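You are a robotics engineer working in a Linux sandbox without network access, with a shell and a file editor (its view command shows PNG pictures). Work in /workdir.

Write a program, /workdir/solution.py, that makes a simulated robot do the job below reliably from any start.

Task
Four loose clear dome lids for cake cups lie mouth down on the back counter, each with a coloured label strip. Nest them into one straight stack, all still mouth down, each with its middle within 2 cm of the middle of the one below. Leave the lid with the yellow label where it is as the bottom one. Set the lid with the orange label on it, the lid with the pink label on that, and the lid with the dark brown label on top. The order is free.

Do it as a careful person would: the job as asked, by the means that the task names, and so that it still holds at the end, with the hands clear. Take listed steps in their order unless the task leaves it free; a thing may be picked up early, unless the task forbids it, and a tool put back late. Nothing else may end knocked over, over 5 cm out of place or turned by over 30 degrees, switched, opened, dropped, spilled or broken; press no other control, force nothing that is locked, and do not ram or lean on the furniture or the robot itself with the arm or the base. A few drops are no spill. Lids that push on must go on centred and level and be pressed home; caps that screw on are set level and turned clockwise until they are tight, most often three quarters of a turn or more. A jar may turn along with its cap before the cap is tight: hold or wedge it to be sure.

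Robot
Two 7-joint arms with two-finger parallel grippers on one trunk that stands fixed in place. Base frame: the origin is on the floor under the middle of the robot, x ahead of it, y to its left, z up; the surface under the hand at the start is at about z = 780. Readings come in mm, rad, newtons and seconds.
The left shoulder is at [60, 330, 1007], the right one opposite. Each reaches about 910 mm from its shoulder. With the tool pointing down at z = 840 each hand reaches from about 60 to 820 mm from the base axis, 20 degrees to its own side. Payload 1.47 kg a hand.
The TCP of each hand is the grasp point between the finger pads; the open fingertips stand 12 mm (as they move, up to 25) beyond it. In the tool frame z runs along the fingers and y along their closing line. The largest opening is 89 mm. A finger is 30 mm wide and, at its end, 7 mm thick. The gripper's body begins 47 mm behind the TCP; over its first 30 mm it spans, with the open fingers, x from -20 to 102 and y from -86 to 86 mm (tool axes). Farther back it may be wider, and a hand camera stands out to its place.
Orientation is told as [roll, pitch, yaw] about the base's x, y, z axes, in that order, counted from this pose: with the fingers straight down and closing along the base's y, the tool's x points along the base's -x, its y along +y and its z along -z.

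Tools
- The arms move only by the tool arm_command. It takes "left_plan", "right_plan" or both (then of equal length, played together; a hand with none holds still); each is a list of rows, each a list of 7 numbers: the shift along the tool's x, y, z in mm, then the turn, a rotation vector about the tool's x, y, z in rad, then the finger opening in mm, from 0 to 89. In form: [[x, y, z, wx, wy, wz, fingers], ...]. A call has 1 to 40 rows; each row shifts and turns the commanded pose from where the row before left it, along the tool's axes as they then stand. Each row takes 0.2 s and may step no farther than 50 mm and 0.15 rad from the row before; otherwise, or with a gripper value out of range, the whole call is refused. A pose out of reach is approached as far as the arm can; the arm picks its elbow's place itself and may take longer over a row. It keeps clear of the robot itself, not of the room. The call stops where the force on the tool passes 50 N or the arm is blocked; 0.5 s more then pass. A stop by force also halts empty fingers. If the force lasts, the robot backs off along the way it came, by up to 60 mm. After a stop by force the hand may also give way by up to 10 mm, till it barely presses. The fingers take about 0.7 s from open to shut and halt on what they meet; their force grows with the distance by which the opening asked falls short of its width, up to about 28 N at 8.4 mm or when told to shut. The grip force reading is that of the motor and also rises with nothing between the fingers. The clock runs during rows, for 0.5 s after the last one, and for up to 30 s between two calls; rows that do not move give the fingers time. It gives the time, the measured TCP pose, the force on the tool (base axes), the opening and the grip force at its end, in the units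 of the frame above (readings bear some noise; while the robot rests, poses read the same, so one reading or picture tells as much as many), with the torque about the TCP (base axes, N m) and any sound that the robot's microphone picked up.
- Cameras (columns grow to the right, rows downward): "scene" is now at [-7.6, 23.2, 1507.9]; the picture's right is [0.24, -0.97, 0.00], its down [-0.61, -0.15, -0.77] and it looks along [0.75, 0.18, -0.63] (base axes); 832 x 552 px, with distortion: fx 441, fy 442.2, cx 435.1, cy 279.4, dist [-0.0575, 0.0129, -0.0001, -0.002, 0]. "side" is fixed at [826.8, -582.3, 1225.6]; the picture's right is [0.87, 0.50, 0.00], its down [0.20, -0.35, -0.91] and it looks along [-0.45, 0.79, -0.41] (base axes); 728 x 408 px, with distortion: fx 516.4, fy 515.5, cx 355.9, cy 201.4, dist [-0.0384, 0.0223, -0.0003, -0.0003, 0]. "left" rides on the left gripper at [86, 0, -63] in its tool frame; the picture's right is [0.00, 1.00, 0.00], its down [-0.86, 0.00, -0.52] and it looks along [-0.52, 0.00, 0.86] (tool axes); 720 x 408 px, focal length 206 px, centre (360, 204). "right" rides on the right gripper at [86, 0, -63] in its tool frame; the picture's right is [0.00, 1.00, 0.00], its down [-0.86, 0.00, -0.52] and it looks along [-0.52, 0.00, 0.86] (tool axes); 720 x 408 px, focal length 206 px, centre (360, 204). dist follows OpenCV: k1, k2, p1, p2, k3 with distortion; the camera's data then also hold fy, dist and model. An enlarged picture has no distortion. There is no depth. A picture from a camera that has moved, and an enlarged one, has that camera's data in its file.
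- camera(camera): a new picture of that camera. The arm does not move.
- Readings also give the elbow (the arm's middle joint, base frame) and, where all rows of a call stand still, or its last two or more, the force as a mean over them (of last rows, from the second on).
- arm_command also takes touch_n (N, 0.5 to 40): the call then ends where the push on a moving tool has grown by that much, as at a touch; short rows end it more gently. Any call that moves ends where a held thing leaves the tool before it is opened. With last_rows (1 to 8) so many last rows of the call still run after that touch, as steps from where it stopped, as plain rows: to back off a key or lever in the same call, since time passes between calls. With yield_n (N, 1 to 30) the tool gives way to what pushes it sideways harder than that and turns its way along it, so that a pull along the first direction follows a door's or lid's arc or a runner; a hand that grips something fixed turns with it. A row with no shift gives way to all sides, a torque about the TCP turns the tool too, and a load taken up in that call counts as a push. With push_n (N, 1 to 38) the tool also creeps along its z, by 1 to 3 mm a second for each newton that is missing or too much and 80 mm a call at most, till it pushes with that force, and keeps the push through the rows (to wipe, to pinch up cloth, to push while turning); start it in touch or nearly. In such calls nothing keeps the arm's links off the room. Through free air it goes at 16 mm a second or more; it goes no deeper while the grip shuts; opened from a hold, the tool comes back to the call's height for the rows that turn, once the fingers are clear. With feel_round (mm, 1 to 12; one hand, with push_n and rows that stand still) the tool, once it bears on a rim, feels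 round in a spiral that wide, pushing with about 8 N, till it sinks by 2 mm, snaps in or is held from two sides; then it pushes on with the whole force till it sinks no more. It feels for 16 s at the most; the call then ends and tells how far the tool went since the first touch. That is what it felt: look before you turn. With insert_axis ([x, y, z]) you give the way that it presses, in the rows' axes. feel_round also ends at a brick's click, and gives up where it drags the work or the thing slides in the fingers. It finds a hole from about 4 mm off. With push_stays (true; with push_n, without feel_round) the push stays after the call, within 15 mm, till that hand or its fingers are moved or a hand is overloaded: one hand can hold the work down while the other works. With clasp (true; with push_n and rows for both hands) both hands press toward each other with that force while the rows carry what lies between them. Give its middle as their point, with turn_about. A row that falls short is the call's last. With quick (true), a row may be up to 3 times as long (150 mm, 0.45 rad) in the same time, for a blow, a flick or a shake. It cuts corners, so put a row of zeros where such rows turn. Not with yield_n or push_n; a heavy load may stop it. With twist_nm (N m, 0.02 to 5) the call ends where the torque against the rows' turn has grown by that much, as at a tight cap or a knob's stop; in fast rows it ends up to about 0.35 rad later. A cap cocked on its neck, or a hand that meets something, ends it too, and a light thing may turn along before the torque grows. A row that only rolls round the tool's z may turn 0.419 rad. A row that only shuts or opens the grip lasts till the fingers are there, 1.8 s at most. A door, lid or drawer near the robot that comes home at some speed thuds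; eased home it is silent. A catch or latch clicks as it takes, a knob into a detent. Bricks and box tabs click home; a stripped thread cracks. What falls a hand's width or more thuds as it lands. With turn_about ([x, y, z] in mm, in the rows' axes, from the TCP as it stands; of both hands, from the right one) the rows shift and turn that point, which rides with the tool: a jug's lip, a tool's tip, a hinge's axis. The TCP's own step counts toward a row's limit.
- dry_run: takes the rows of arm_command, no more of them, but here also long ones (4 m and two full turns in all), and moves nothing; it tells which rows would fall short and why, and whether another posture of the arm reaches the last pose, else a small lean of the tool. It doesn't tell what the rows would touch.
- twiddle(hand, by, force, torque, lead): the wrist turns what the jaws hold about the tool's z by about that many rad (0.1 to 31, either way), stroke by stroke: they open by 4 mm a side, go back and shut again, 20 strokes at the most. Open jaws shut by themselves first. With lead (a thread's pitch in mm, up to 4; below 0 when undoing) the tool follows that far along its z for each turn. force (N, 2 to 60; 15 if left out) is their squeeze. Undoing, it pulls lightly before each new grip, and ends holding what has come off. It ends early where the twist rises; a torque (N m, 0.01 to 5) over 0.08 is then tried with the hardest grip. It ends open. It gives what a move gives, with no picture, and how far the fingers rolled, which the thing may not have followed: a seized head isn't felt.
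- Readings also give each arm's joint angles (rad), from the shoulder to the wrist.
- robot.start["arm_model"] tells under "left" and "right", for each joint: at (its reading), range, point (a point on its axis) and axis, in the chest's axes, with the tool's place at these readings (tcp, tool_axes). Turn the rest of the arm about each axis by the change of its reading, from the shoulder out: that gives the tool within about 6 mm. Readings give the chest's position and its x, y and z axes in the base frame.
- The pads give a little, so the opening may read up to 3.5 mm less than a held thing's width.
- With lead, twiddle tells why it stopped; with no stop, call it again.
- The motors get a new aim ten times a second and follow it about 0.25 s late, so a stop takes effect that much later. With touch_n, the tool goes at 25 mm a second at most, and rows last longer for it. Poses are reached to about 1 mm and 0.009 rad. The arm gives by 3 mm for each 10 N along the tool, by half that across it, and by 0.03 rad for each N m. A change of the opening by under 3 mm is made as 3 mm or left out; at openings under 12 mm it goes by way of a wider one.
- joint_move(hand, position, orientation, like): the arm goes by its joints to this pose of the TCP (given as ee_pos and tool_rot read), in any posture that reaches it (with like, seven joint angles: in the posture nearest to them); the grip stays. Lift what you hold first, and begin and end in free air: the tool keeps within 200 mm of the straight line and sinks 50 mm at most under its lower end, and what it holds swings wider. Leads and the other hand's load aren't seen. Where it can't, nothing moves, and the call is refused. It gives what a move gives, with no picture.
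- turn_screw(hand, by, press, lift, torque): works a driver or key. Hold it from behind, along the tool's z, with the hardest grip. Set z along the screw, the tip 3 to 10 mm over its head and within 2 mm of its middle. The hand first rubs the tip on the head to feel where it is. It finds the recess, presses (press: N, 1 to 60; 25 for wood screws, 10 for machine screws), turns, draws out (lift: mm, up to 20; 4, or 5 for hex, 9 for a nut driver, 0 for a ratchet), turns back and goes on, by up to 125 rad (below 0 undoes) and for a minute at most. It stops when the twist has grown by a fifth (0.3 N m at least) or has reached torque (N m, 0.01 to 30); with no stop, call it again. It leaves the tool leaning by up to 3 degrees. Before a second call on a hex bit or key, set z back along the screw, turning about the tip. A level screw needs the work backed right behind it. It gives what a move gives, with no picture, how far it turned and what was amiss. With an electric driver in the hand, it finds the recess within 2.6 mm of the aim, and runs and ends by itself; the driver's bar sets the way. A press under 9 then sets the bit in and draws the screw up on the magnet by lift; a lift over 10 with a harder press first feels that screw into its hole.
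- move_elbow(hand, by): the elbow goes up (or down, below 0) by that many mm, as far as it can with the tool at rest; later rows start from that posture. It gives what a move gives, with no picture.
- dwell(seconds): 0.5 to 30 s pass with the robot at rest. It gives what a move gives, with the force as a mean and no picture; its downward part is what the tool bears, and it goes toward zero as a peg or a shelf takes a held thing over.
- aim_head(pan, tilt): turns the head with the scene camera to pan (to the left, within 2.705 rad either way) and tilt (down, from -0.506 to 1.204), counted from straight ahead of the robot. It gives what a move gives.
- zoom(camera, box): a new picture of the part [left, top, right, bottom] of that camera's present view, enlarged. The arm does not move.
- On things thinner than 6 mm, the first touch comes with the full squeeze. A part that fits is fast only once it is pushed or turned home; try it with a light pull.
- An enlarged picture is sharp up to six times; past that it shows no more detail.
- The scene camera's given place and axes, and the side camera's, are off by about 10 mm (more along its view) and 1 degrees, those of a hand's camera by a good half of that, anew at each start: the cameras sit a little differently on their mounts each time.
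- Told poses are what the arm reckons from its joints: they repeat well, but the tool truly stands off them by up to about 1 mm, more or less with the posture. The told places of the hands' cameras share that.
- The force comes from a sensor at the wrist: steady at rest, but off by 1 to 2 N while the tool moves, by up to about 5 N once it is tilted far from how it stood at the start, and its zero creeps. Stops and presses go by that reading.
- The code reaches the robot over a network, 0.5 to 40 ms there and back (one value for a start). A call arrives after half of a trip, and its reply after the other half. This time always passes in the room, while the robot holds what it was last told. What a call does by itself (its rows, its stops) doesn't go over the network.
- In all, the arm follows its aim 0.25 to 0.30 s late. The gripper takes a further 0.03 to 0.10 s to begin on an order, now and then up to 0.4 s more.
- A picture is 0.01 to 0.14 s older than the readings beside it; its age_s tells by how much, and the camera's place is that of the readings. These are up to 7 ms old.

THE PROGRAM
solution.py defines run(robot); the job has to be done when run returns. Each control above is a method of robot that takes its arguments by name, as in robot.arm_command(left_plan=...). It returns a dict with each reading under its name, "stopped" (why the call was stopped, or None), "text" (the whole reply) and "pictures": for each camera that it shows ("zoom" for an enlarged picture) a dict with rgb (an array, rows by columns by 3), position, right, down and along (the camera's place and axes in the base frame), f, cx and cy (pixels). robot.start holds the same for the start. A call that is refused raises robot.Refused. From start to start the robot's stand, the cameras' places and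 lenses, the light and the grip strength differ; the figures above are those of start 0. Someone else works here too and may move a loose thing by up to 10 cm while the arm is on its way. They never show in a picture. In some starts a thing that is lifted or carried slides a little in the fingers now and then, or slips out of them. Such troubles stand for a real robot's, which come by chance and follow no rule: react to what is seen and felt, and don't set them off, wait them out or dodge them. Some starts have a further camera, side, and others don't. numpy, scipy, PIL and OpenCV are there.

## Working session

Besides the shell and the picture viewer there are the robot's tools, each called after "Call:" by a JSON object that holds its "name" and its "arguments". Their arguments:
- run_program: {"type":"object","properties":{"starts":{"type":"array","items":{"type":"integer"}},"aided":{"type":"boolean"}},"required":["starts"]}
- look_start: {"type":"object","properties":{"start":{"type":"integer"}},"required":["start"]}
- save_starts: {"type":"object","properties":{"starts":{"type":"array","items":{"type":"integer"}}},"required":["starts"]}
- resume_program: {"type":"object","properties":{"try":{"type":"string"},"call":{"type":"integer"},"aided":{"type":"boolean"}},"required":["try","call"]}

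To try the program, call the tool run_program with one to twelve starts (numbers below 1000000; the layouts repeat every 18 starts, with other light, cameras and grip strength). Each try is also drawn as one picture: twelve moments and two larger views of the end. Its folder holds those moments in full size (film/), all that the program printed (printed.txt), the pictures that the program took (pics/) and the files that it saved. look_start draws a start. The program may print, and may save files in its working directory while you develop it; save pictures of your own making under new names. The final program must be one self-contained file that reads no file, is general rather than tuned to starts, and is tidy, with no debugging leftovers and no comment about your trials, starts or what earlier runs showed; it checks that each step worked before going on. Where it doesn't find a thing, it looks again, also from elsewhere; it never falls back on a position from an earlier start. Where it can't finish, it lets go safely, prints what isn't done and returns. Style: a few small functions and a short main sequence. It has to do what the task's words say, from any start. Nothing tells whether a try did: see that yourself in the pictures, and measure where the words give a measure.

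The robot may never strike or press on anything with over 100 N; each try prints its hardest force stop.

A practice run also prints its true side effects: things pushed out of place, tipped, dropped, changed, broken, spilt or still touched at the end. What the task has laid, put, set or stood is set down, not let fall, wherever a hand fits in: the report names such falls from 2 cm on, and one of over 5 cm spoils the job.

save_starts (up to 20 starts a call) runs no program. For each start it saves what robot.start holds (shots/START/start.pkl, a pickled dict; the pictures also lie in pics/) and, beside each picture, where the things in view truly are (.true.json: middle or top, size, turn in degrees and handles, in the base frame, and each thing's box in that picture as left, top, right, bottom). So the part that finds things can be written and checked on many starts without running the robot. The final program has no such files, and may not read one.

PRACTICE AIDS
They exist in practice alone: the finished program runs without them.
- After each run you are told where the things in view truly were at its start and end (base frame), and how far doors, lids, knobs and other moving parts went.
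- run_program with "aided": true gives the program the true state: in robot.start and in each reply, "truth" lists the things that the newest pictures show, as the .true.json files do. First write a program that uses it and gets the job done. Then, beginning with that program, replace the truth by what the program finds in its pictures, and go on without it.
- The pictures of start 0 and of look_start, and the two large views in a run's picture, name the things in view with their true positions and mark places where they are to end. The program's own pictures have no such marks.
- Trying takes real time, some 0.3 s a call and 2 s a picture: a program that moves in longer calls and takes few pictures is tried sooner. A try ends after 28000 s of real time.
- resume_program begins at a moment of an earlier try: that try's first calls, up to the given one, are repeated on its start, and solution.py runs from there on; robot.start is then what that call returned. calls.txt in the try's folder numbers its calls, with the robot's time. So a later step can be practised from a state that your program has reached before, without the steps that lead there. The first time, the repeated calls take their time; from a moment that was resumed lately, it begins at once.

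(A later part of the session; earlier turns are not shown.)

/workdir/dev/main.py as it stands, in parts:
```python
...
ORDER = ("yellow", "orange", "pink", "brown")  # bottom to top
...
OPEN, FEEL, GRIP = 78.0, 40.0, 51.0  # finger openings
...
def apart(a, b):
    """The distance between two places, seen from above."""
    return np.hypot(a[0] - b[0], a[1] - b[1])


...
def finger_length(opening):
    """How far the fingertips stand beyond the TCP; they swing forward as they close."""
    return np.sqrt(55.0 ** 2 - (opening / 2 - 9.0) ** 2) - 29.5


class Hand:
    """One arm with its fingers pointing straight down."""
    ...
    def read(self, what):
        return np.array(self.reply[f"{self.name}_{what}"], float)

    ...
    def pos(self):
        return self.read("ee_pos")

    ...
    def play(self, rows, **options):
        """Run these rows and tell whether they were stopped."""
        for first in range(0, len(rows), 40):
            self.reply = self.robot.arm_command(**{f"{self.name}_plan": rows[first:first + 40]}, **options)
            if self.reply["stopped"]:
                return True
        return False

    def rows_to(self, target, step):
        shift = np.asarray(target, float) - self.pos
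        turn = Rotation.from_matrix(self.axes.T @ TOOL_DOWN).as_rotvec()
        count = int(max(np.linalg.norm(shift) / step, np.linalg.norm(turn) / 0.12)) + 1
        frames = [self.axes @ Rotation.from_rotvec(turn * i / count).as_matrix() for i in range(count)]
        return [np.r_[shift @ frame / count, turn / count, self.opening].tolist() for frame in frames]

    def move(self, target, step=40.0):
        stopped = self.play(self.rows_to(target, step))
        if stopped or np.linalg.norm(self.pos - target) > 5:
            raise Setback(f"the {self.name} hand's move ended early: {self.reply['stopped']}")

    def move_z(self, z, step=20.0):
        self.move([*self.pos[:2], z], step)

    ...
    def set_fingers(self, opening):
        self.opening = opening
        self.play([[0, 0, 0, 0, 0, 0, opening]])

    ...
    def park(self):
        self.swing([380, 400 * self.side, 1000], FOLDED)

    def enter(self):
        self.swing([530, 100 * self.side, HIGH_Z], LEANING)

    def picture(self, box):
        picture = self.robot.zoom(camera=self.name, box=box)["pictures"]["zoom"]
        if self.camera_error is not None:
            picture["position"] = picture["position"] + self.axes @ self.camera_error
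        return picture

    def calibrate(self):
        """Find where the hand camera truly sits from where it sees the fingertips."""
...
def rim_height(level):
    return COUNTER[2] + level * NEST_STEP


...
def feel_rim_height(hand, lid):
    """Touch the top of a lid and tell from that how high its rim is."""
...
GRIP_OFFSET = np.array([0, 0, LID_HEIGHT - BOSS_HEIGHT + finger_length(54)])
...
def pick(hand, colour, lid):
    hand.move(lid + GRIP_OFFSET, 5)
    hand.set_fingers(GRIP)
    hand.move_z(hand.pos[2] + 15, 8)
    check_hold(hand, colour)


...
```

```bash
cd /workdir && cat > dev/t9.py <<'EOF'


import pickle
NAMES = dict(yellow='confetti', orange='carrot', pink='straw', brown='smores')
K = {}
def upd(r):
    for o in r.get('truth', []):
        for c, n in NAMES.items():
            if n in o['name']: K[c] = o
def state(hand, c):
    upd(hand.reply); return np.array(K[c]['centre'], float) - [0, 0, 18], K[c]['tilt']
def show(hand, tag, c):
    p, t = state(hand, c); y, _ = state(hand, 'yellow')
    print(f"  {tag}: rel{p - y} t{t} yaw{K[c]['yaw']+90} ft{K[c]['foot_top_z']} Y{y[:2]} yy{K['yellow']['yaw']+90} F{hand.read('ft_force')} {(hand.reply['stopped'] or '')[25:70]}")
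def stick(p, u):
    return np.asarray(p) + np.r_[u[:2] * (15 * abs(u[0]) + 7 * abs(u[1])), finger_length(0)]
def run(robot):
    hand, other = Hand(robot, 'left'), Hand(robot, 'right'); upd(robot.start)
    other.park(); hand.enter(); hand.calibrate()
    rng = np.random.default_rng(int(abs(robot.start['left_ee_pos'][0]) * 10))
    views = []
    level, drops = 1, 0
    try:
      while level < 4 and drops < 7:
        c = ORDER[level]; drops += 1
        p, t = state(hand, c); p[2] = 780
        hand.opening = OPEN
        hand.move([*p[:2], 900])
        try:
            p[2] = feel_rim_height(hand, p); pick(hand, c, p)
        except Setback as e:
            print('pick failed', e); hand.set_fingers(OPEN); hand.move_z(900); continue
        y, _ = state(hand, 'yellow'); y[2] = rim_height(level - 1)
        a = rng.uniform(0, 6.28); off = rng.choice([7, 10, 14, 18, 24, 32, 45, 60, 80])
        hand.move_z(y[2] + 45 + GRIP_OFFSET[2])
        hand.move([y[0] + off * np.cos(a), y[1] + off * np.sin(a), hand.pos[2]])
        hand.set_fingers(OPEN); hand.move_z(930)
        print('== level', level, 'off', off, 'dir', round(np.degrees(a))); show(hand, 'dropped', c)
        for k in range(4):
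            p, t = state(hand, c); y, _ = state(hand, 'yellow')
            pics = []
            for dy in (-45, 45):
                hand.opening = OPEN
                hand.move([p[0], p[1] + dy, rim_height(level) + 95]); pics.append(hand.picture([135, 50, 585, 305]))
            views.append(dict(pics=pics, colour=c, level=level, truth=dict(K)))
            d = apart(p, y)
            if t <= 2: break
            u = np.r_[(p - y)[:2] / d, 0]; th = np.radians(t); up = np.array([0, 0, 1.0])
            axis = np.sin(th) * u + np.cos(th) * up; down = np.cos(th) * u - np.sin(th) * up
            rimc = p + [0, 0, 18.5] - 18.5 * axis
            hand.move_z(930); hand.set_fingers(0)
            if d < 19:
                a0 = stick(rimc - 48 * down + [0, 0, 7], -u); a1 = stick(np.r_[y[:2], rim_height(level) + 3.5] - 49 * u, -u)
                hand.move([*a0[:2], 930]); hand.move(a0 + [0, 0, 10], 20); hand.move(a0, 5)
                hand.play(hand.rows_to(a1, 1.5), touch_n=2.0); show(hand, 'tap', c)
            else:
                edge = rimc - 62 * down; edge[2] = rim_height(level - 1) + 39
                a0 = stick(edge, -u); a1 = a0 + u * (115 - d)
                hand.move([*a0[:2], 930]); hand.move(a0 + [0, 0, 10], 20); hand.move(a0, 5)
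                hand.play(hand.rows_to(a1, 5), touch_n=3.0); show(hand, 'push', c)
            hand.move_z(930); show(hand, 'after', c)
        p, t = state(hand, c); y, _ = state(hand, 'yellow')
        if t > 2: break
        if apart(p, y) < 10: level += 1
    except Setback as e: print('SETBACK', e)
    finally: pickle.dump(views, open('views.pkl', 'wb'))
EOF
cat dev/main.py dev/t9.py > solution.py
```

```text
(no output)
```

Call:
{"name": "run_program", "arguments": {"starts": [0,4,6,7], "aided": true}}

```text
start 0: the program ran to its end; ended at 120 s after 102 calls; force stops 0; side effects: none; picture: runs/015_start0/film.png
truly, at the start (base frame, mm): carrot dome lid middle [538.0, 284.0, 798.0], turned -88.0 degrees; confetti dome lid middle [546.0, 84.0, 798.0], turned -88.0 degrees; strawberries and cream dome lid middle [553.0, -116.0, 798.0], turned -88.0 degrees; smores dome lid middle [692.0, 190.0, 798.0], turned -88.0 degrees; top back counter drawer middle [624.0, 418.0, 674.0], slid to 0.0 (shut 0.0, open 475.0)
truly, at the end (base frame, mm): carrot dome lid middle [543.0, 81.0, 812.0], turned -90.0 degrees; confetti dome lid middle [544.0, 81.0, 798.0], turned -89.0 degrees; strawberries and cream dome lid middle [608.0, 155.0, 815.0], turned -59.0 degrees; smores dome lid middle [699.0, 194.0, 798.0], turned -90.0 degrees; dotted jumbo gift mug middle [904.0, 46.0, 948.0], turned -98.0 degrees; dotted jumbo gift mug middle [888.0, 286.0, 948.0], turned -123.0 degrees; top back counter drawer middle [624.0, 418.0, 674.0], slid to 0.0 (shut 0.0, open 475.0); teacher gift box middle [766.0, -489.0, 842.0], turned -88.0 degrees
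truly, parts that move: top back counter drawer slides from 0 (shut) to 475 (open) mm: 0 at the start, 0 to 0 on the way, 0 at the end; upper middle back counter drawer slides from 0 (shut) to 475 (open) mm: 0 at the start, 0 to 0 on the way, 0 at the end; lower middle back counter drawer slides from 0 (shut) to 475 (open) mm: 0 at the start, 0 to 0 on the way, 0 at the end; left gift cupboard door turns from 0 (shut) to 94 (open) degrees: 0 at the start, 0 to 0 on the way, 0 at the end
== level 1 off 7 dir 205
  dropped: rel[-9. -5. 16.] t13 yaw-3.0 ft[780.0, 849.0] Y[547.  84.] yy2.0 F[0.7 0.  0.2] 
  tap: rel[-8. -6. 17.] t13 yaw-3.0 ft[780.0, 849.0] Y[546.  85.] yy2.0 F[ 0.1 -0.2  0.1] 
  after: rel[-8. -6. 17.] t13 yaw-3.0 ft[780.0, 849.0] Y[546.  85.] yy2.0 F[0.1 0.4 0.1] 
  tap: rel[-4. -1. 16.] t6 yaw-1.0 ft[788.0, 839.0] Y[544.  82.] yy1.0 F[0.4 0.4 0.1] 
  after: rel[-2.  0. 15.] t2 yaw0.0 ft[792.0, 833.0] Y[545.  82.] yy1.0 F[ 0.8  0.  -0.5] 
== level 2 off 60 dir 75
  dropped: rel[28. 27. 27.] t37 yaw25.0 ft[767.0, 884.0] Y[544.  82.] yy1.0 F[ 0.4  0.3 -0.3] 
  push: rel[69. 79. 26.] t34 yaw35.0 ft[768.0, 880.0] Y[545.  82.] yy1.0 F[0.1 0.  0.1] 
  after: rel[64. 74. 17.] t20 yaw31.0 ft[773.0, 857.0] Y[544.  81.] yy1.0 F[ 0.   0.5 -0.2] 
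  push: rel[64. 74. 17.] t20 yaw31.0 ft[773.0, 857.0] Y[544.  81.] yy1.0 F[0.5 0.  0.4] 
  after: rel[64. 74. 17.] t20 yaw31.0 ft[773.0, 857.0] Y[544.  81.] yy1.0 F[ 0.1 -0.4  0.3] 
  push: rel[64. 74. 17.] t20 yaw31.0 ft[773.0, 856.0] Y[544.  81.] yy1.0 F[0.5 0.  0.1] 
  after: rel[64. 74. 17.] t20 yaw31.0 ft[773.0, 856.0] Y[544.  81.] yy1.0 F[ 0.3  0.3 -0.3] 
  push: rel[64. 74. 17.] t20 yaw31.0 ft[773.0, 856.0] Y[544.  81.] yy1.0 F[0.2 0.1 0.3] 
  after: rel[64. 74. 17.] t20 yaw31.0 ft[773.0, 856.0] Y[544.  81.] yy1.0 F[0.5 0.2 0.1]

start 4: the program ran to its end; ended at 17 s after 16 calls; force stops 0; side effects: none; picture: runs/015_start4/film.png
truly, at the start (base frame, mm): carrot dome lid middle [460.0, 219.0, 798.0], turned -85.0 degrees; confetti dome lid middle [477.0, 20.0, 798.0], turned -85.0 degrees; strawberries and cream dome lid middle [493.0, -180.0, 798.0], turned -85.0 degrees; smores dome lid middle [618.0, 132.0, 798.0], turned -85.0 degrees; dotted jumbo gift mug middle [809.0, 238.0, 948.0], turned -120.0 degrees; top back counter drawer middle [540.0, 357.0, 674.0], slid to 0.0 (shut 0.0, open 475.0)
truly, at the end (base frame, mm): carrot dome lid middle [465.0, 181.0, 798.0], turned -79.0 degrees; confetti dome lid middle [477.0, 20.0, 798.0], turned -85.0 degrees; strawberries and cream dome lid middle [493.0, -180.0, 798.0], turned -85.0 degrees; smores dome lid middle [618.0, 132.0, 798.0], turned -85.0 degrees; top back counter drawer middle [540.0, 357.0, 674.0], slid to 0.0 (shut 0.0, open 475.0); dotted jumbo gift mug middle [809.0, 238.0, 948.0], turned -120.0 degrees; teacher gift box middle [723.0, -543.0, 842.0], turned -85.0 degrees; dotted jumbo gift mug middle [836.0, -2.0, 948.0], turned -95.0 degrees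; upper middle back counter drawer middle [540.0, 357.0, 555.0], slid to 0.0 (shut 0.0, open 475.0)
truly, parts that move: top back counter drawer slides from 0 (shut) to 475 (open) mm: 0 at the start, 0 to 0 on the way, 0 at the end; upper middle back counter drawer slides from 0 (shut) to 475 (open) mm: 0 at the start, 0 to 0 on the way, 0 at the end; lower middle back counter drawer slides from 0 (shut) to 475 (open) mm: 0 at the start, 0 to 0 on the way, 0 at the end
SETBACK the left hand's move ended early: stopped in row 4 (left hand): the held thing left the tool; the commanded pose is now the measured one

start 6: the program ran to its end; ended at 144 s after 114 calls; force stops 0; side effects: none; picture: runs/015_start6/film.png
truly, at the start (base frame, mm): carrot dome lid middle [553.0, 274.0, 798.0], turned -88.0 degrees; confetti dome lid middle [559.0, 74.0, 798.0], turned -88.0 degrees; strawberries and cream dome lid middle [565.0, -126.0, 798.0], turned -88.0 degrees; smores dome lid middle [706.0, 178.0, 798.0], turned -88.0 degrees; top back counter drawer middle [639.0, 407.0, 674.0], slid to 0.0 (shut 0.0, open 475.0); dotted jumbo gift mug middle [902.0, 274.0, 948.0], turned -123.0 degrees
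truly, at the end (base frame, mm): carrot dome lid middle [569.0, 116.0, 815.0], turned -96.0 degrees; confetti dome lid middle [578.0, 112.0, 798.0], turned -88.0 degrees; strawberries and cream dome lid middle [565.0, -126.0, 798.0], turned -88.0 degrees; smores dome lid middle [758.0, 224.0, 798.0], turned -97.0 degrees; dotted jumbo gift mug middle [917.0, 34.0, 948.0], turned -98.0 degrees; dotted jumbo gift mug middle [902.0, 274.0, 948.0], turned -123.0 degrees; top back counter drawer middle [639.0, 407.0, 674.0], slid to 0.0 (shut 0.0, open 475.0); dotted jumbo gift mug middle [934.0, -220.0, 948.0], turned -68.0 degrees; teacher gift box middle [776.0, -501.0, 842.0], turned -88.0 degrees
truly, parts that move: top back counter drawer slides from 0 (shut) to 475 (open) mm: 0 at the start, 0 to 0 on the way, 0 at the end; upper middle back counter drawer slides from 0 (shut) to 475 (open) mm: 0 at the start, 0 to 0 on the way, 0 at the end; lower middle back counter drawer slides from 0 (shut) to 475 (open) mm: 0 at the start, 0 to 0 on the way, 0 at the end; left gift cupboard door turns from 0 (shut) to 94 (open) degrees: 0 at the start, 0 to 0 on the way, 0 at the end
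== level 1 off 14 dir 69
  dropped: rel[ 8. 18. 19.] t23 yaw-1.0 ft[772.0, 862.0] Y[559.  74.] yy2.0 F[ 0.2  0.  -0.1] 
  push: rel[52. 19. 34.] t5 yaw-43.0 ft[806.0, 857.0] Y[587. 111.] yy1.0 F[ 0.3 -0.3 -0.1] 
  after: rel[52. 19. 34.] t5 yaw-43.0 ft[806.0, 857.0] Y[587. 111.] yy1.0 F[ 0.4  0.3 -0.4] 
  push: rel[67. 32. 36.] t2 yaw-34.0 ft[813.0, 855.0] Y[612. 123.] yy2.0 F[ 0.  -0.2 -0.2] 
  after: rel[67. 32. 36.] t2 yaw-34.0 ft[813.0, 855.0] Y[612. 123.] yy2.0 F[-0.1  0.  -0.5] 
pick failed the orange lid is not firmly in the fingers
== level 1 off 7 dir 141
  dropped: rel[-16.   5.  17.] t20 yaw-5.0 ft[774.0, 857.0] Y[580. 111.] yy1.0 F[ 0.  -0.4 -0.3] 
  tap: rel[-16.   5.  17.] t20 yaw-5.0 ft[774.0, 857.0] Y[580. 111.] yy1.0 F[ 0.2 -0.3 -0.1] 
  after: rel[-16.   5.  17.] t20 yaw-5.0 ft[774.0, 857.0] Y[580. 111.] yy1.0 F[ 0.2  0.2 -0.2] 
  tap: rel[-9.  4. 17.] t12 yaw-6.0 ft[782.0, 848.0] Y[578. 112.] yy2.0 F[ 0.1 -0.3  0.1] 
  after: rel[-9.  4. 17.] t12 yaw-6.0 ft[782.0, 848.0] Y[578. 112.] yy2.0 F[ 0.3 -0.3 -0.3] 
  tap: rel[-9.  4. 17.] t12 yaw-6.0 ft[782.0, 848.0] Y[578. 112.] yy2.0 F[0.4 0.  0.1] 
  after: rel[-9.  4. 17.] t12 yaw-6.0 ft[782.0, 848.0] Y[578. 112.] yy2.0 F[ 0.1 -0.2  0.1] 
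  tap: rel[-9.  4. 17.] t12 yaw-6.0 ft[782.0, 848.0] Y[578. 112.] yy2.0 F[0.3 0.1 0.5] 
  after: rel[-9.  4. 17.] t12 yaw-6.0 ft[782.0, 848.0] Y[578. 112.] yy2.0 F[ 0.3  0.  -0.1]

start 7: the program ran to its end; ended at 67 s after 62 calls; force stops 0; side effects: none; picture: runs/015_start7/film.png
truly, at the start (base frame, mm): carrot dome lid middle [472.0, 223.0, 798.0], turned -85.0 degrees; confetti dome lid middle [491.0, 23.0, 798.0], turned -85.0 degrees; strawberries and cream dome lid middle [510.0, -176.0, 798.0], turned -85.0 degrees; smores dome lid middle [631.0, 137.0, 798.0], turned -85.0 degrees; top back counter drawer middle [550.0, 361.0, 674.0], slid to 0.0 (shut 0.0, open 475.0); dotted jumbo gift mug middle [821.0, 245.0, 948.0], turned -120.0 degrees
truly, at the end (base frame, mm): carrot dome lid middle [560.0, 85.0, 811.0], turned -77.0 degrees; confetti dome lid middle [491.0, 24.0, 798.0], turned -85.0 degrees; strawberries and cream dome lid middle [510.0, -176.0, 798.0], turned -85.0 degrees; smores dome lid middle [638.0, 144.0, 798.0], turned -82.0 degrees; dotted jumbo gift mug middle [851.0, 6.0, 948.0], turned -95.0 degrees; dotted jumbo gift mug middle [821.0, 245.0, 948.0], turned -120.0 degrees; top back counter drawer middle [550.0, 361.0, 674.0], slid to 0.0 (shut 0.0, open 475.0); teacher gift box middle [744.0, -536.0, 842.0], turned -85.0 degrees
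truly, parts that move: top back counter drawer slides from 0 (shut) to 475 (open) mm: 0 at the start, 0 to 0 on the way, 0 at the end; upper middle back counter drawer slides from 0 (shut) to 475 (open) mm: 0 at the start, 0 to 0 on the way, 0 at the end; lower middle back counter drawer slides from 0 (shut) to 475 (open) mm: 0 at the start, 0 to 0 on the way, 0 at the end; left gift cupboard door turns from 0 (shut) to 94 (open) degrees: 0 at the start, 0 to 0 on the way, 0 at the end
== level 1 off 60 dir 49
  dropped: rel[33. 33. 21.] t24 yaw10.0 ft[771.0, 867.0] Y[491.  23.] yy5.0 F[-0.5 -0.2  0.2] 
  push: rel[69. 61. 13.] t15 yaw13.0 ft[774.0, 848.0] Y[491.  24.] yy5.0 F[-0.1  0.   0.1] 
  after: rel[69. 61. 13.] t15 yaw13.0 ft[774.0, 848.0] Y[491.  24.] yy5.0 F[-0.2  0.2  0. ] 
  push: rel[69. 61. 13.] t15 yaw13.0 ft[775.0, 847.0] Y[491.  24.] yy5.0 F[ 0.  -0.1  0.4] 
  after: rel[69. 61. 13.] t15 yaw13.0 ft[775.0, 847.0] Y[491.  24.] yy5.0 F[ 0.1 -0.1  0.1] 
  push: rel[69. 61. 13.] t15 yaw13.0 ft[775.0, 847.0] Y[491.  24.] yy5.0 F[0.  0.  0.1] 
  after: rel[69. 61. 13.] t15 yaw13.0 ft[775.0, 847.0] Y[491.  24.] yy5.0 F[0.  0.  0.2] 
  push: rel[69. 61. 13.] t15 yaw13.0 ft[775.0, 847.0] Y[491.  24.] yy5.0 F[ 0.1 -0.1  0.2] 
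  after: rel[69. 61. 13.] t15 yaw13.0 ft[775.0, 847.0] Y[491.  24.] yy5.0 F[ 0.1  0.  -0.1]
```

```bash
cd /workdir && cat > dev/t10.py <<'EOF'


K = {}
def upd(r):
    for o in r.get('truth', []):
        if 'carrot' in o['name']: K['c'] = o
def run(robot):
    hand = Hand(robot, 'left'); upd(robot.start)
    hand.enter()
    def P(): upd(hand.reply); return np.array(K['c']['centre'], float) - [0, 0, 18]
    home = P(); hand.move([*home[:2], 880])
    z = feel_rim_height(hand, home)
    home[1] += 25
    kinds = dict(b33=(33, 51, 54, 78), b32=(32, 51, 54, 78), b32h=(32, 47, 54, 78), dome=(16, 82, 84, 89))
    names = list(kinds); rng = np.random.default_rng(int(abs(robot.start['left_ee_pos'][0]) * 10))
    res = []
    for rep in range(4):
        for n in rng.permutation(names):
            h, order, w, op = kinds[n]
            p = P()
            if K['c']['tilt'] > 2: print('tilted'); return
            hand.opening = op
            hand.play(hand.rows_to([*p[:2], 850], 40))
            zz = z + h + finger_length(w)
            hand.play(hand.rows_to([*p[:2], zz], 8))
            hand.set_fingers(order)
            s = f"{n} shut op{hand.read('opening')} gf{hand.read('grip_force')} Fz{hand.read('ft_force')[2]} {'SPIKE' if hand.reply['stopped'] else ''}"
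            t0 = hand.reply['time']
            lost = hand.play(hand.rows_to([*p[:2], zz + 15], 8))
            s += f" | op{hand.read('opening')} gf{hand.read('grip_force')}"
            for d in ([0, 0, 45], [0, 110, 45], [0, 0, 45], [0, 0, 10]):
                if lost or hand.read('grip_force') < 0.6: lost = True; break
                lost = hand.play(hand.rows_to([home[0] + d[0], home[1] + d[1], zz + d[2]], 25))
                s += f" | gf{hand.read('grip_force')} dz{(hand.pos[2] - P()[2] - (zz - z)):.0f} t{K['c']['tilt']}"
            if lost: s += f" LOST {hand.reply['time'] - t0:.1f}"
            else: hand.play(hand.rows_to([*home[:2], zz + 4], 5))
            hand.set_fingers(op); hand.play(hand.rows_to([*hand.pos[:2], 850], 30))
            res.append(s)
    open('log.txt', 'w').write('\n'.join(res) + '\n')
EOF
cat dev/main.py dev/t10.py > solution.py
```

```text
(no output)
```

Call:
{"name": "run_program", "arguments": {"starts": [0,1,3,4,5,6,9,10], "aided": true}}

```text
start 0: the program ran to its end; ended at 213 s after 183 calls; force stops 0; side effects: none; picture: runs/016_start0/film.png
truly, at the start (base frame, mm): carrot dome lid middle [538.0, 284.0, 798.0], turned -88.0 degrees; confetti dome lid middle [546.0, 84.0, 798.0], turned -88.0 degrees; strawberries and cream dome lid middle [553.0, -116.0, 798.0], turned -88.0 degrees; smores dome lid middle [692.0, 190.0, 798.0], turned -88.0 degrees; top back counter drawer middle [624.0, 418.0, 674.0], slid to 0.0 (shut 0.0, open 475.0)
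truly, at the end (base frame, mm): carrot dome lid middle [540.0, 310.0, 798.0], turned -77.0 degrees; confetti dome lid middle [546.0, 84.0, 798.0], turned -88.0 degrees; strawberries and cream dome lid middle [553.0, -116.0, 798.0], turned -88.0 degrees; smores dome lid middle [692.0, 190.0, 798.0], turned -88.0 degrees; top back counter drawer middle [624.0, 418.0, 674.0], slid to 0.0 (shut 0.0, open 475.0); upper middle back counter drawer middle [624.0, 418.0, 555.0], slid to 0.0 (shut 0.0, open 475.0); dotted jumbo gift mug middle [888.0, 286.0, 948.0], turned -123.0 degrees; dotted jumbo gift mug middle [898.0, 452.0, 948.0], turned -73.0 degrees; lower middle back counter drawer middle [624.0, 418.0, 435.0], slid to 0.0 (shut 0.0, open 475.0)
truly, parts that move: top back counter drawer slides from 0 (shut) to 475 (open) mm: 0 at the start, 0 to 0 on the way, 0 at the end; upper middle back counter drawer slides from 0 (shut) to 475 (open) mm: 0 at the start, 0 to 0 on the way, 0 at the end; lower middle back counter drawer slides from 0 (shut) to 475 (open) mm: 0 at the start, 0 to 0 on the way, 0 at the end

start 1: the program ran to its end; ended at 189 s after 167 calls; force stops 0; side effects: none; picture: runs/016_start1/film.png
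truly, at the start (base frame, mm): carrot dome lid middle [477.0, 222.0, 798.0], turned -85.0 degrees; confetti dome lid middle [492.0, 23.0, 798.0], turned -85.0 degrees; strawberries and cream dome lid middle [508.0, -176.0, 798.0], turned -85.0 degrees; smores dome lid middle [634.0, 134.0, 798.0], turned -85.0 degrees; top back counter drawer middle [556.0, 360.0, 674.0], slid to 0.0 (shut 0.0, open 475.0); dotted jumbo gift mug middle [826.0, 240.0, 948.0], turned -120.0 degrees; dotted jumbo gift mug middle [828.0, 405.0, 948.0], turned -70.0 degrees
truly, at the end (base frame, mm): carrot dome lid middle [477.0, 248.0, 798.0], turned -77.0 degrees; confetti dome lid middle [492.0, 23.0, 798.0], turned -85.0 degrees; strawberries and cream dome lid middle [508.0, -176.0, 798.0], turned -85.0 degrees; smores dome lid middle [634.0, 134.0, 798.0], turned -85.0 degrees; top back counter drawer middle [556.0, 360.0, 674.0], slid to 0.0 (shut 0.0, open 475.0); upper middle back counter drawer middle [556.0, 360.0, 555.0], slid to 0.0 (shut 0.0, open 475.0); dotted jumbo gift mug middle [826.0, 240.0, 948.0], turned -120.0 degrees; dotted jumbo gift mug middle [828.0, 405.0, 948.0], turned -70.0 degrees; lower middle back counter drawer middle [556.0, 360.0, 435.0], slid to 0.0 (shut 0.0, open 475.0)
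truly, parts that move: top back counter drawer slides from 0 (shut) to 475 (open) mm: 0 at the start, 0 to 0 on the way, 0 at the end; upper middle back counter drawer slides from 0 (shut) to 475 (open) mm: 0 at the start, 0 to 0 on the way, 0 at the end; lower middle back counter drawer slides from 0 (shut) to 475 (open) mm: 0 at the start, 0 to 0 on the way, 0 at the end

start 3: the program ran to its end; ended at 182 s after 159 calls; force stops 0; side effects: none; picture: runs/016_start3/film.png
truly, at the start (base frame, mm): carrot dome lid middle [565.0, 259.0, 798.0], turned -91.0 degrees; confetti dome lid middle [563.0, 59.0, 798.0], turned -91.0 degrees; strawberries and cream dome lid middle [561.0, -141.0, 798.0], turned -91.0 degrees; smores dome lid middle [714.0, 157.0, 798.0], turned -91.0 degrees
truly, at the end (base frame, mm): carrot dome lid middle [566.0, 371.0, 798.0], turned -96.0 degrees; confetti dome lid middle [563.0, 59.0, 798.0], turned -91.0 degrees; strawberries and cream dome lid middle [561.0, -141.0, 798.0], turned -91.0 degrees; smores dome lid middle [714.0, 157.0, 798.0], turned -91.0 degrees; top back counter drawer middle [656.0, 389.0, 674.0], slid to 0.0 (shut 0.0, open 475.0); upper middle back counter drawer middle [656.0, 389.0, 555.0], slid to 0.0 (shut 0.0, open 475.0); dotted jumbo gift mug middle [914.0, 245.0, 948.0], turned -126.0 degrees; dotted jumbo gift mug middle [931.0, 410.0, 948.0], turned -76.0 degrees; lower middle back counter drawer middle [656.0, 389.0, 435.0], slid to 0.0 (shut 0.0, open 475.0)
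truly, parts that move: top back counter drawer slides from 0 (shut) to 475 (open) mm: 0 at the start, 0 to 0 on the way, 0 at the end; upper middle back counter drawer slides from 0 (shut) to 475 (open) mm: 0 at the start, 0 to 0 on the way, 0 at the end; lower middle back counter drawer slides from 0 (shut) to 475 (open) mm: 0 at the start, 0 to 0 on the way, 0 at the end

start 4: the program ran to its end; ended at 185 s after 167 calls; force stops 0; side effects: none; picture: runs/016_start4/film.png
truly, at the start (base frame, mm): carrot dome lid middle [460.0, 219.0, 798.0], turned -85.0 degrees; confetti dome lid middle [477.0, 20.0, 798.0], turned -85.0 degrees; strawberries and cream dome lid middle [493.0, -180.0, 798.0], turned -85.0 degrees; smores dome lid middle [618.0, 132.0, 798.0], turned -85.0 degrees; dotted jumbo gift mug middle [809.0, 238.0, 948.0], turned -120.0 degrees; top back counter drawer middle [540.0, 357.0, 674.0], slid to 0.0 (shut 0.0, open 475.0)
truly, at the end (base frame, mm): carrot dome lid middle [461.0, 246.0, 798.0], turned -72.0 degrees; confetti dome lid middle [477.0, 20.0, 798.0], turned -85.0 degrees; strawberries and cream dome lid middle [493.0, -180.0, 798.0], turned -85.0 degrees; smores dome lid middle [618.0, 132.0, 798.0], turned -85.0 degrees; top back counter drawer middle [540.0, 357.0, 674.0], slid to 0.0 (shut 0.0, open 475.0); upper middle back counter drawer middle [540.0, 357.0, 555.0], slid to 0.0 (shut 0.0, open 475.0); dotted jumbo gift mug middle [809.0, 238.0, 948.0], turned -120.0 degrees; dotted jumbo gift mug middle [811.0, 403.0, 948.0], turned -70.0 degrees; lower middle back counter drawer middle [540.0, 357.0, 435.0], slid to 0.0 (shut 0.0, open 475.0)
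truly, parts that move: top back counter drawer slides from 0 (shut) to 475 (open) mm: 0 at the start, 0 to 0 on the way, 0 at the end; upper middle back counter drawer slides from 0 (shut) to 475 (open) mm: 0 at the start, 0 to 0 on the way, 0 at the end; lower middle back counter drawer slides from 0 (shut) to 475 (open) mm: 0 at the start, 0 to 0 on the way, 0 at the end

start 5: the program ran to its end; ended at 177 s after 146 calls; force stops 1, the hardest at 50 N; side effects: none; picture: runs/016_start5/film.png
truly, at the start (base frame, mm): carrot dome lid middle [545.0, 216.0, 798.0], turned -90.0 degrees; confetti dome lid middle [544.0, 16.0, 798.0], turned -90.0 degrees; strawberries and cream dome lid middle [543.0, -184.0, 798.0], turned -90.0 degrees; smores dome lid middle [695.0, 116.0, 798.0], turned -90.0 degrees; top back counter drawer middle [636.0, 347.0, 674.0], slid to 0.0 (shut 0.0, open 475.0)
truly, at the end (base frame, mm): carrot dome lid middle [545.0, 241.0, 798.0], turned -110.0 degrees; confetti dome lid middle [544.0, 16.0, 798.0], turned -90.0 degrees; strawberries and cream dome lid middle [543.0, -184.0, 798.0], turned -90.0 degrees; smores dome lid middle [695.0, 116.0, 798.0], turned -90.0 degrees; top back counter drawer middle [636.0, 347.0, 674.0], slid to 0.0 (shut 0.0, open 475.0); upper middle back counter drawer middle [636.0, 347.0, 555.0], slid to 0.0 (shut 0.0, open 475.0); dotted jumbo gift mug middle [895.0, 205.0, 948.0], turned -125.0 degrees; dotted jumbo gift mug middle [911.0, 369.0, 948.0], turned -75.0 degrees; lower middle back counter drawer middle [636.0, 347.0, 435.0], slid to 0.0 (shut 0.0, open 475.0)
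truly, parts that move: top back counter drawer slides from 0 (shut) to 475 (open) mm: 0 at the start, 0 to 0 on the way, 0 at the end; upper middle back counter drawer slides from 0 (shut) to 475 (open) mm: 0 at the start, 0 to 0 on the way, 0 at the end; lower middle back counter drawer slides from 0 (shut) to 475 (open) mm: 0 at the start, 0 to 0 on the way, 0 at the end

start 6: the program ran to its end; ended at 196 s after 173 calls; force stops 2, the hardest at 50 N; side effects: none; picture: runs/016_start6/film.png
truly, at the start (base frame, mm): carrot dome lid middle [553.0, 274.0, 798.0], turned -88.0 degrees; confetti dome lid middle [559.0, 74.0, 798.0], turned -88.0 degrees; strawberries and cream dome lid middle [565.0, -126.0, 798.0], turned -88.0 degrees; smores dome lid middle [706.0, 178.0, 798.0], turned -88.0 degrees; top back counter drawer middle [639.0, 407.0, 674.0], slid to 0.0 (shut 0.0, open 475.0); dotted jumbo gift mug middle [902.0, 274.0, 948.0], turned -123.0 degrees
truly, at the end (base frame, mm): carrot dome lid middle [553.0, 300.0, 798.0], turned -74.0 degrees; confetti dome lid middle [559.0, 74.0, 798.0], turned -88.0 degrees; strawberries and cream dome lid middle [565.0, -126.0, 798.0], turned -88.0 degrees; smores dome lid middle [706.0, 178.0, 798.0], turned -88.0 degrees; top back counter drawer middle [639.0, 407.0, 674.0], slid to 0.0 (shut 0.0, open 475.0); upper middle back counter drawer middle [639.0, 407.0, 555.0], slid to 0.0 (shut 0.0, open 475.0); dotted jumbo gift mug middle [902.0, 274.0, 948.0], turned -123.0 degrees; dotted jumbo gift mug middle [913.0, 440.0, 948.0], turned -73.0 degrees; lower middle back counter drawer middle [639.0, 407.0, 435.0], slid to 0.0 (shut 0.0, open 475.0)
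truly, parts that move: top back counter drawer slides from 0 (shut) to 475 (open) mm: 0 at the start, 0 to 0 on the way, 0 at the end; upper middle back counter drawer slides from 0 (shut) to 475 (open) mm: 0 at the start, 0 to 0 on the way, 0 at the end; lower middle back counter drawer slides from 0 (shut) to 475 (open) mm: 0 at the start, 0 to 0 on the way, 0 at the end

start 9: the program ran to its end; ended at 204 s after 178 calls; force stops 1, the hardest at 50 N; side effects: none; picture: runs/016_start9/film.png
truly, at the start (base frame, mm): carrot dome lid middle [491.0, 185.0, 798.0], turned -90.0 degrees; confetti dome lid middle [490.0, -15.0, 798.0], turned -90.0 degrees; strawberries and cream dome lid middle [489.0, -215.0, 798.0], turned -90.0 degrees; smores dome lid middle [640.0, 84.0, 798.0], turned -90.0 degrees; dotted jumbo gift mug middle [840.0, 173.0, 948.0], turned -125.0 degrees; top back counter drawer middle [582.0, 315.0, 674.0], slid to 0.0 (shut 0.0, open 475.0); dotted jumbo gift mug middle [855.0, -322.0, 948.0], turned -70.0 degrees; dotted jumbo gift mug middle [846.0, -68.0, 948.0], turned -100.0 degrees
truly, at the end (base frame, mm): carrot dome lid middle [491.0, 209.0, 798.0], turned -92.0 degrees; confetti dome lid middle [490.0, -15.0, 798.0], turned -90.0 degrees; strawberries and cream dome lid middle [489.0, -215.0, 798.0], turned -90.0 degrees; smores dome lid middle [640.0, 84.0, 798.0], turned -90.0 degrees; top back counter drawer middle [582.0, 315.0, 674.0], slid to 0.0 (shut 0.0, open 475.0); upper middle back counter drawer middle [582.0, 315.0, 555.0], slid to 0.0 (shut 0.0, open 475.0); dotted jumbo gift mug middle [840.0, 173.0, 948.0], turned -125.0 degrees; dotted jumbo gift mug middle [856.0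, 338.0, 948.0], turned -75.0 degrees; dotted jumbo gift mug middle [855.0, -322.0, 948.0], turned -70.0 degrees; lower middle back counter drawer middle [582.0, 315.0, 435.0], slid to 0.0 (shut 0.0, open 475.0); dotted jumbo gift mug middle [846.0, -68.0, 948.0], turned -100.0 degrees
truly, parts that move: top back counter drawer slides from 0 (shut) to 475 (open) mm: 0 at the start, 0 to 0 on the way, 0 at the end; upper middle back counter drawer slides from 0 (shut) to 475 (open) mm: 0 at the start, 0 to 0 on the way, 0 at the end; lower middle back counter drawer slides from 0 (shut) to 475 (open) mm: 0 at the start, 0 to 0 on the way, 0 at the end

start 10: the program ran to its end; ended at 172 s after 145 calls; force stops 3, the hardest at 50 N; side effects: none; picture: runs/016_start10/film.png
truly, at the start (base frame, mm): carrot dome lid middle [490.0, 282.0, 798.0], turned -85.0 degrees; confetti dome lid middle [507.0, 83.0, 798.0], turned -85.0 degrees; strawberries and cream dome lid middle [525.0, -116.0, 798.0], turned -85.0 degrees; smores dome lid middle [648.0, 195.0, 798.0], turned -85.0 degrees; top back counter drawer middle [569.0, 420.0, 674.0], slid to 0.0 (shut 0.0, open 475.0); dotted jumbo gift mug middle [839.0, 302.0, 948.0], turned -120.0 degrees
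truly, at the end (base frame, mm): carrot dome lid middle [502.0, 315.0, 798.0], turned -131.0 degrees; confetti dome lid middle [507.0, 83.0, 798.0], turned -85.0 degrees; strawberries and cream dome lid middle [525.0, -116.0, 798.0], turned -85.0 degrees; smores dome lid middle [648.0, 195.0, 798.0], turned -85.0 degrees; top back counter drawer middle [569.0, 420.0, 674.0], slid to 0.0 (shut 0.0, open 475.0); upper middle back counter drawer middle [569.0, 420.0, 555.0], slid to 0.0 (shut 0.0, open 475.0); dotted jumbo gift mug middle [839.0, 302.0, 948.0], turned -120.0 degrees; dotted jumbo gift mug middle [840.0, 468.0, 948.0], turned -70.0 degrees; lower middle back counter drawer middle [569.0, 420.0, 435.0], slid to 0.0 (shut 0.0, open 475.0)
truly, parts that move: top back counter drawer slides from 0 (shut) to 475 (open) mm: 0 at the start, 0 to 0 on the way, 0 at the end; upper middle back counter drawer slides from 0 (shut) to 475 (open) mm: 0 at the start, 0 to 0 on the way, 0 at the end; lower middle back counter drawer slides from 0 (shut) to 475 (open) mm: 0 at the start, 0 to 0 on the way, 0 at the end
```

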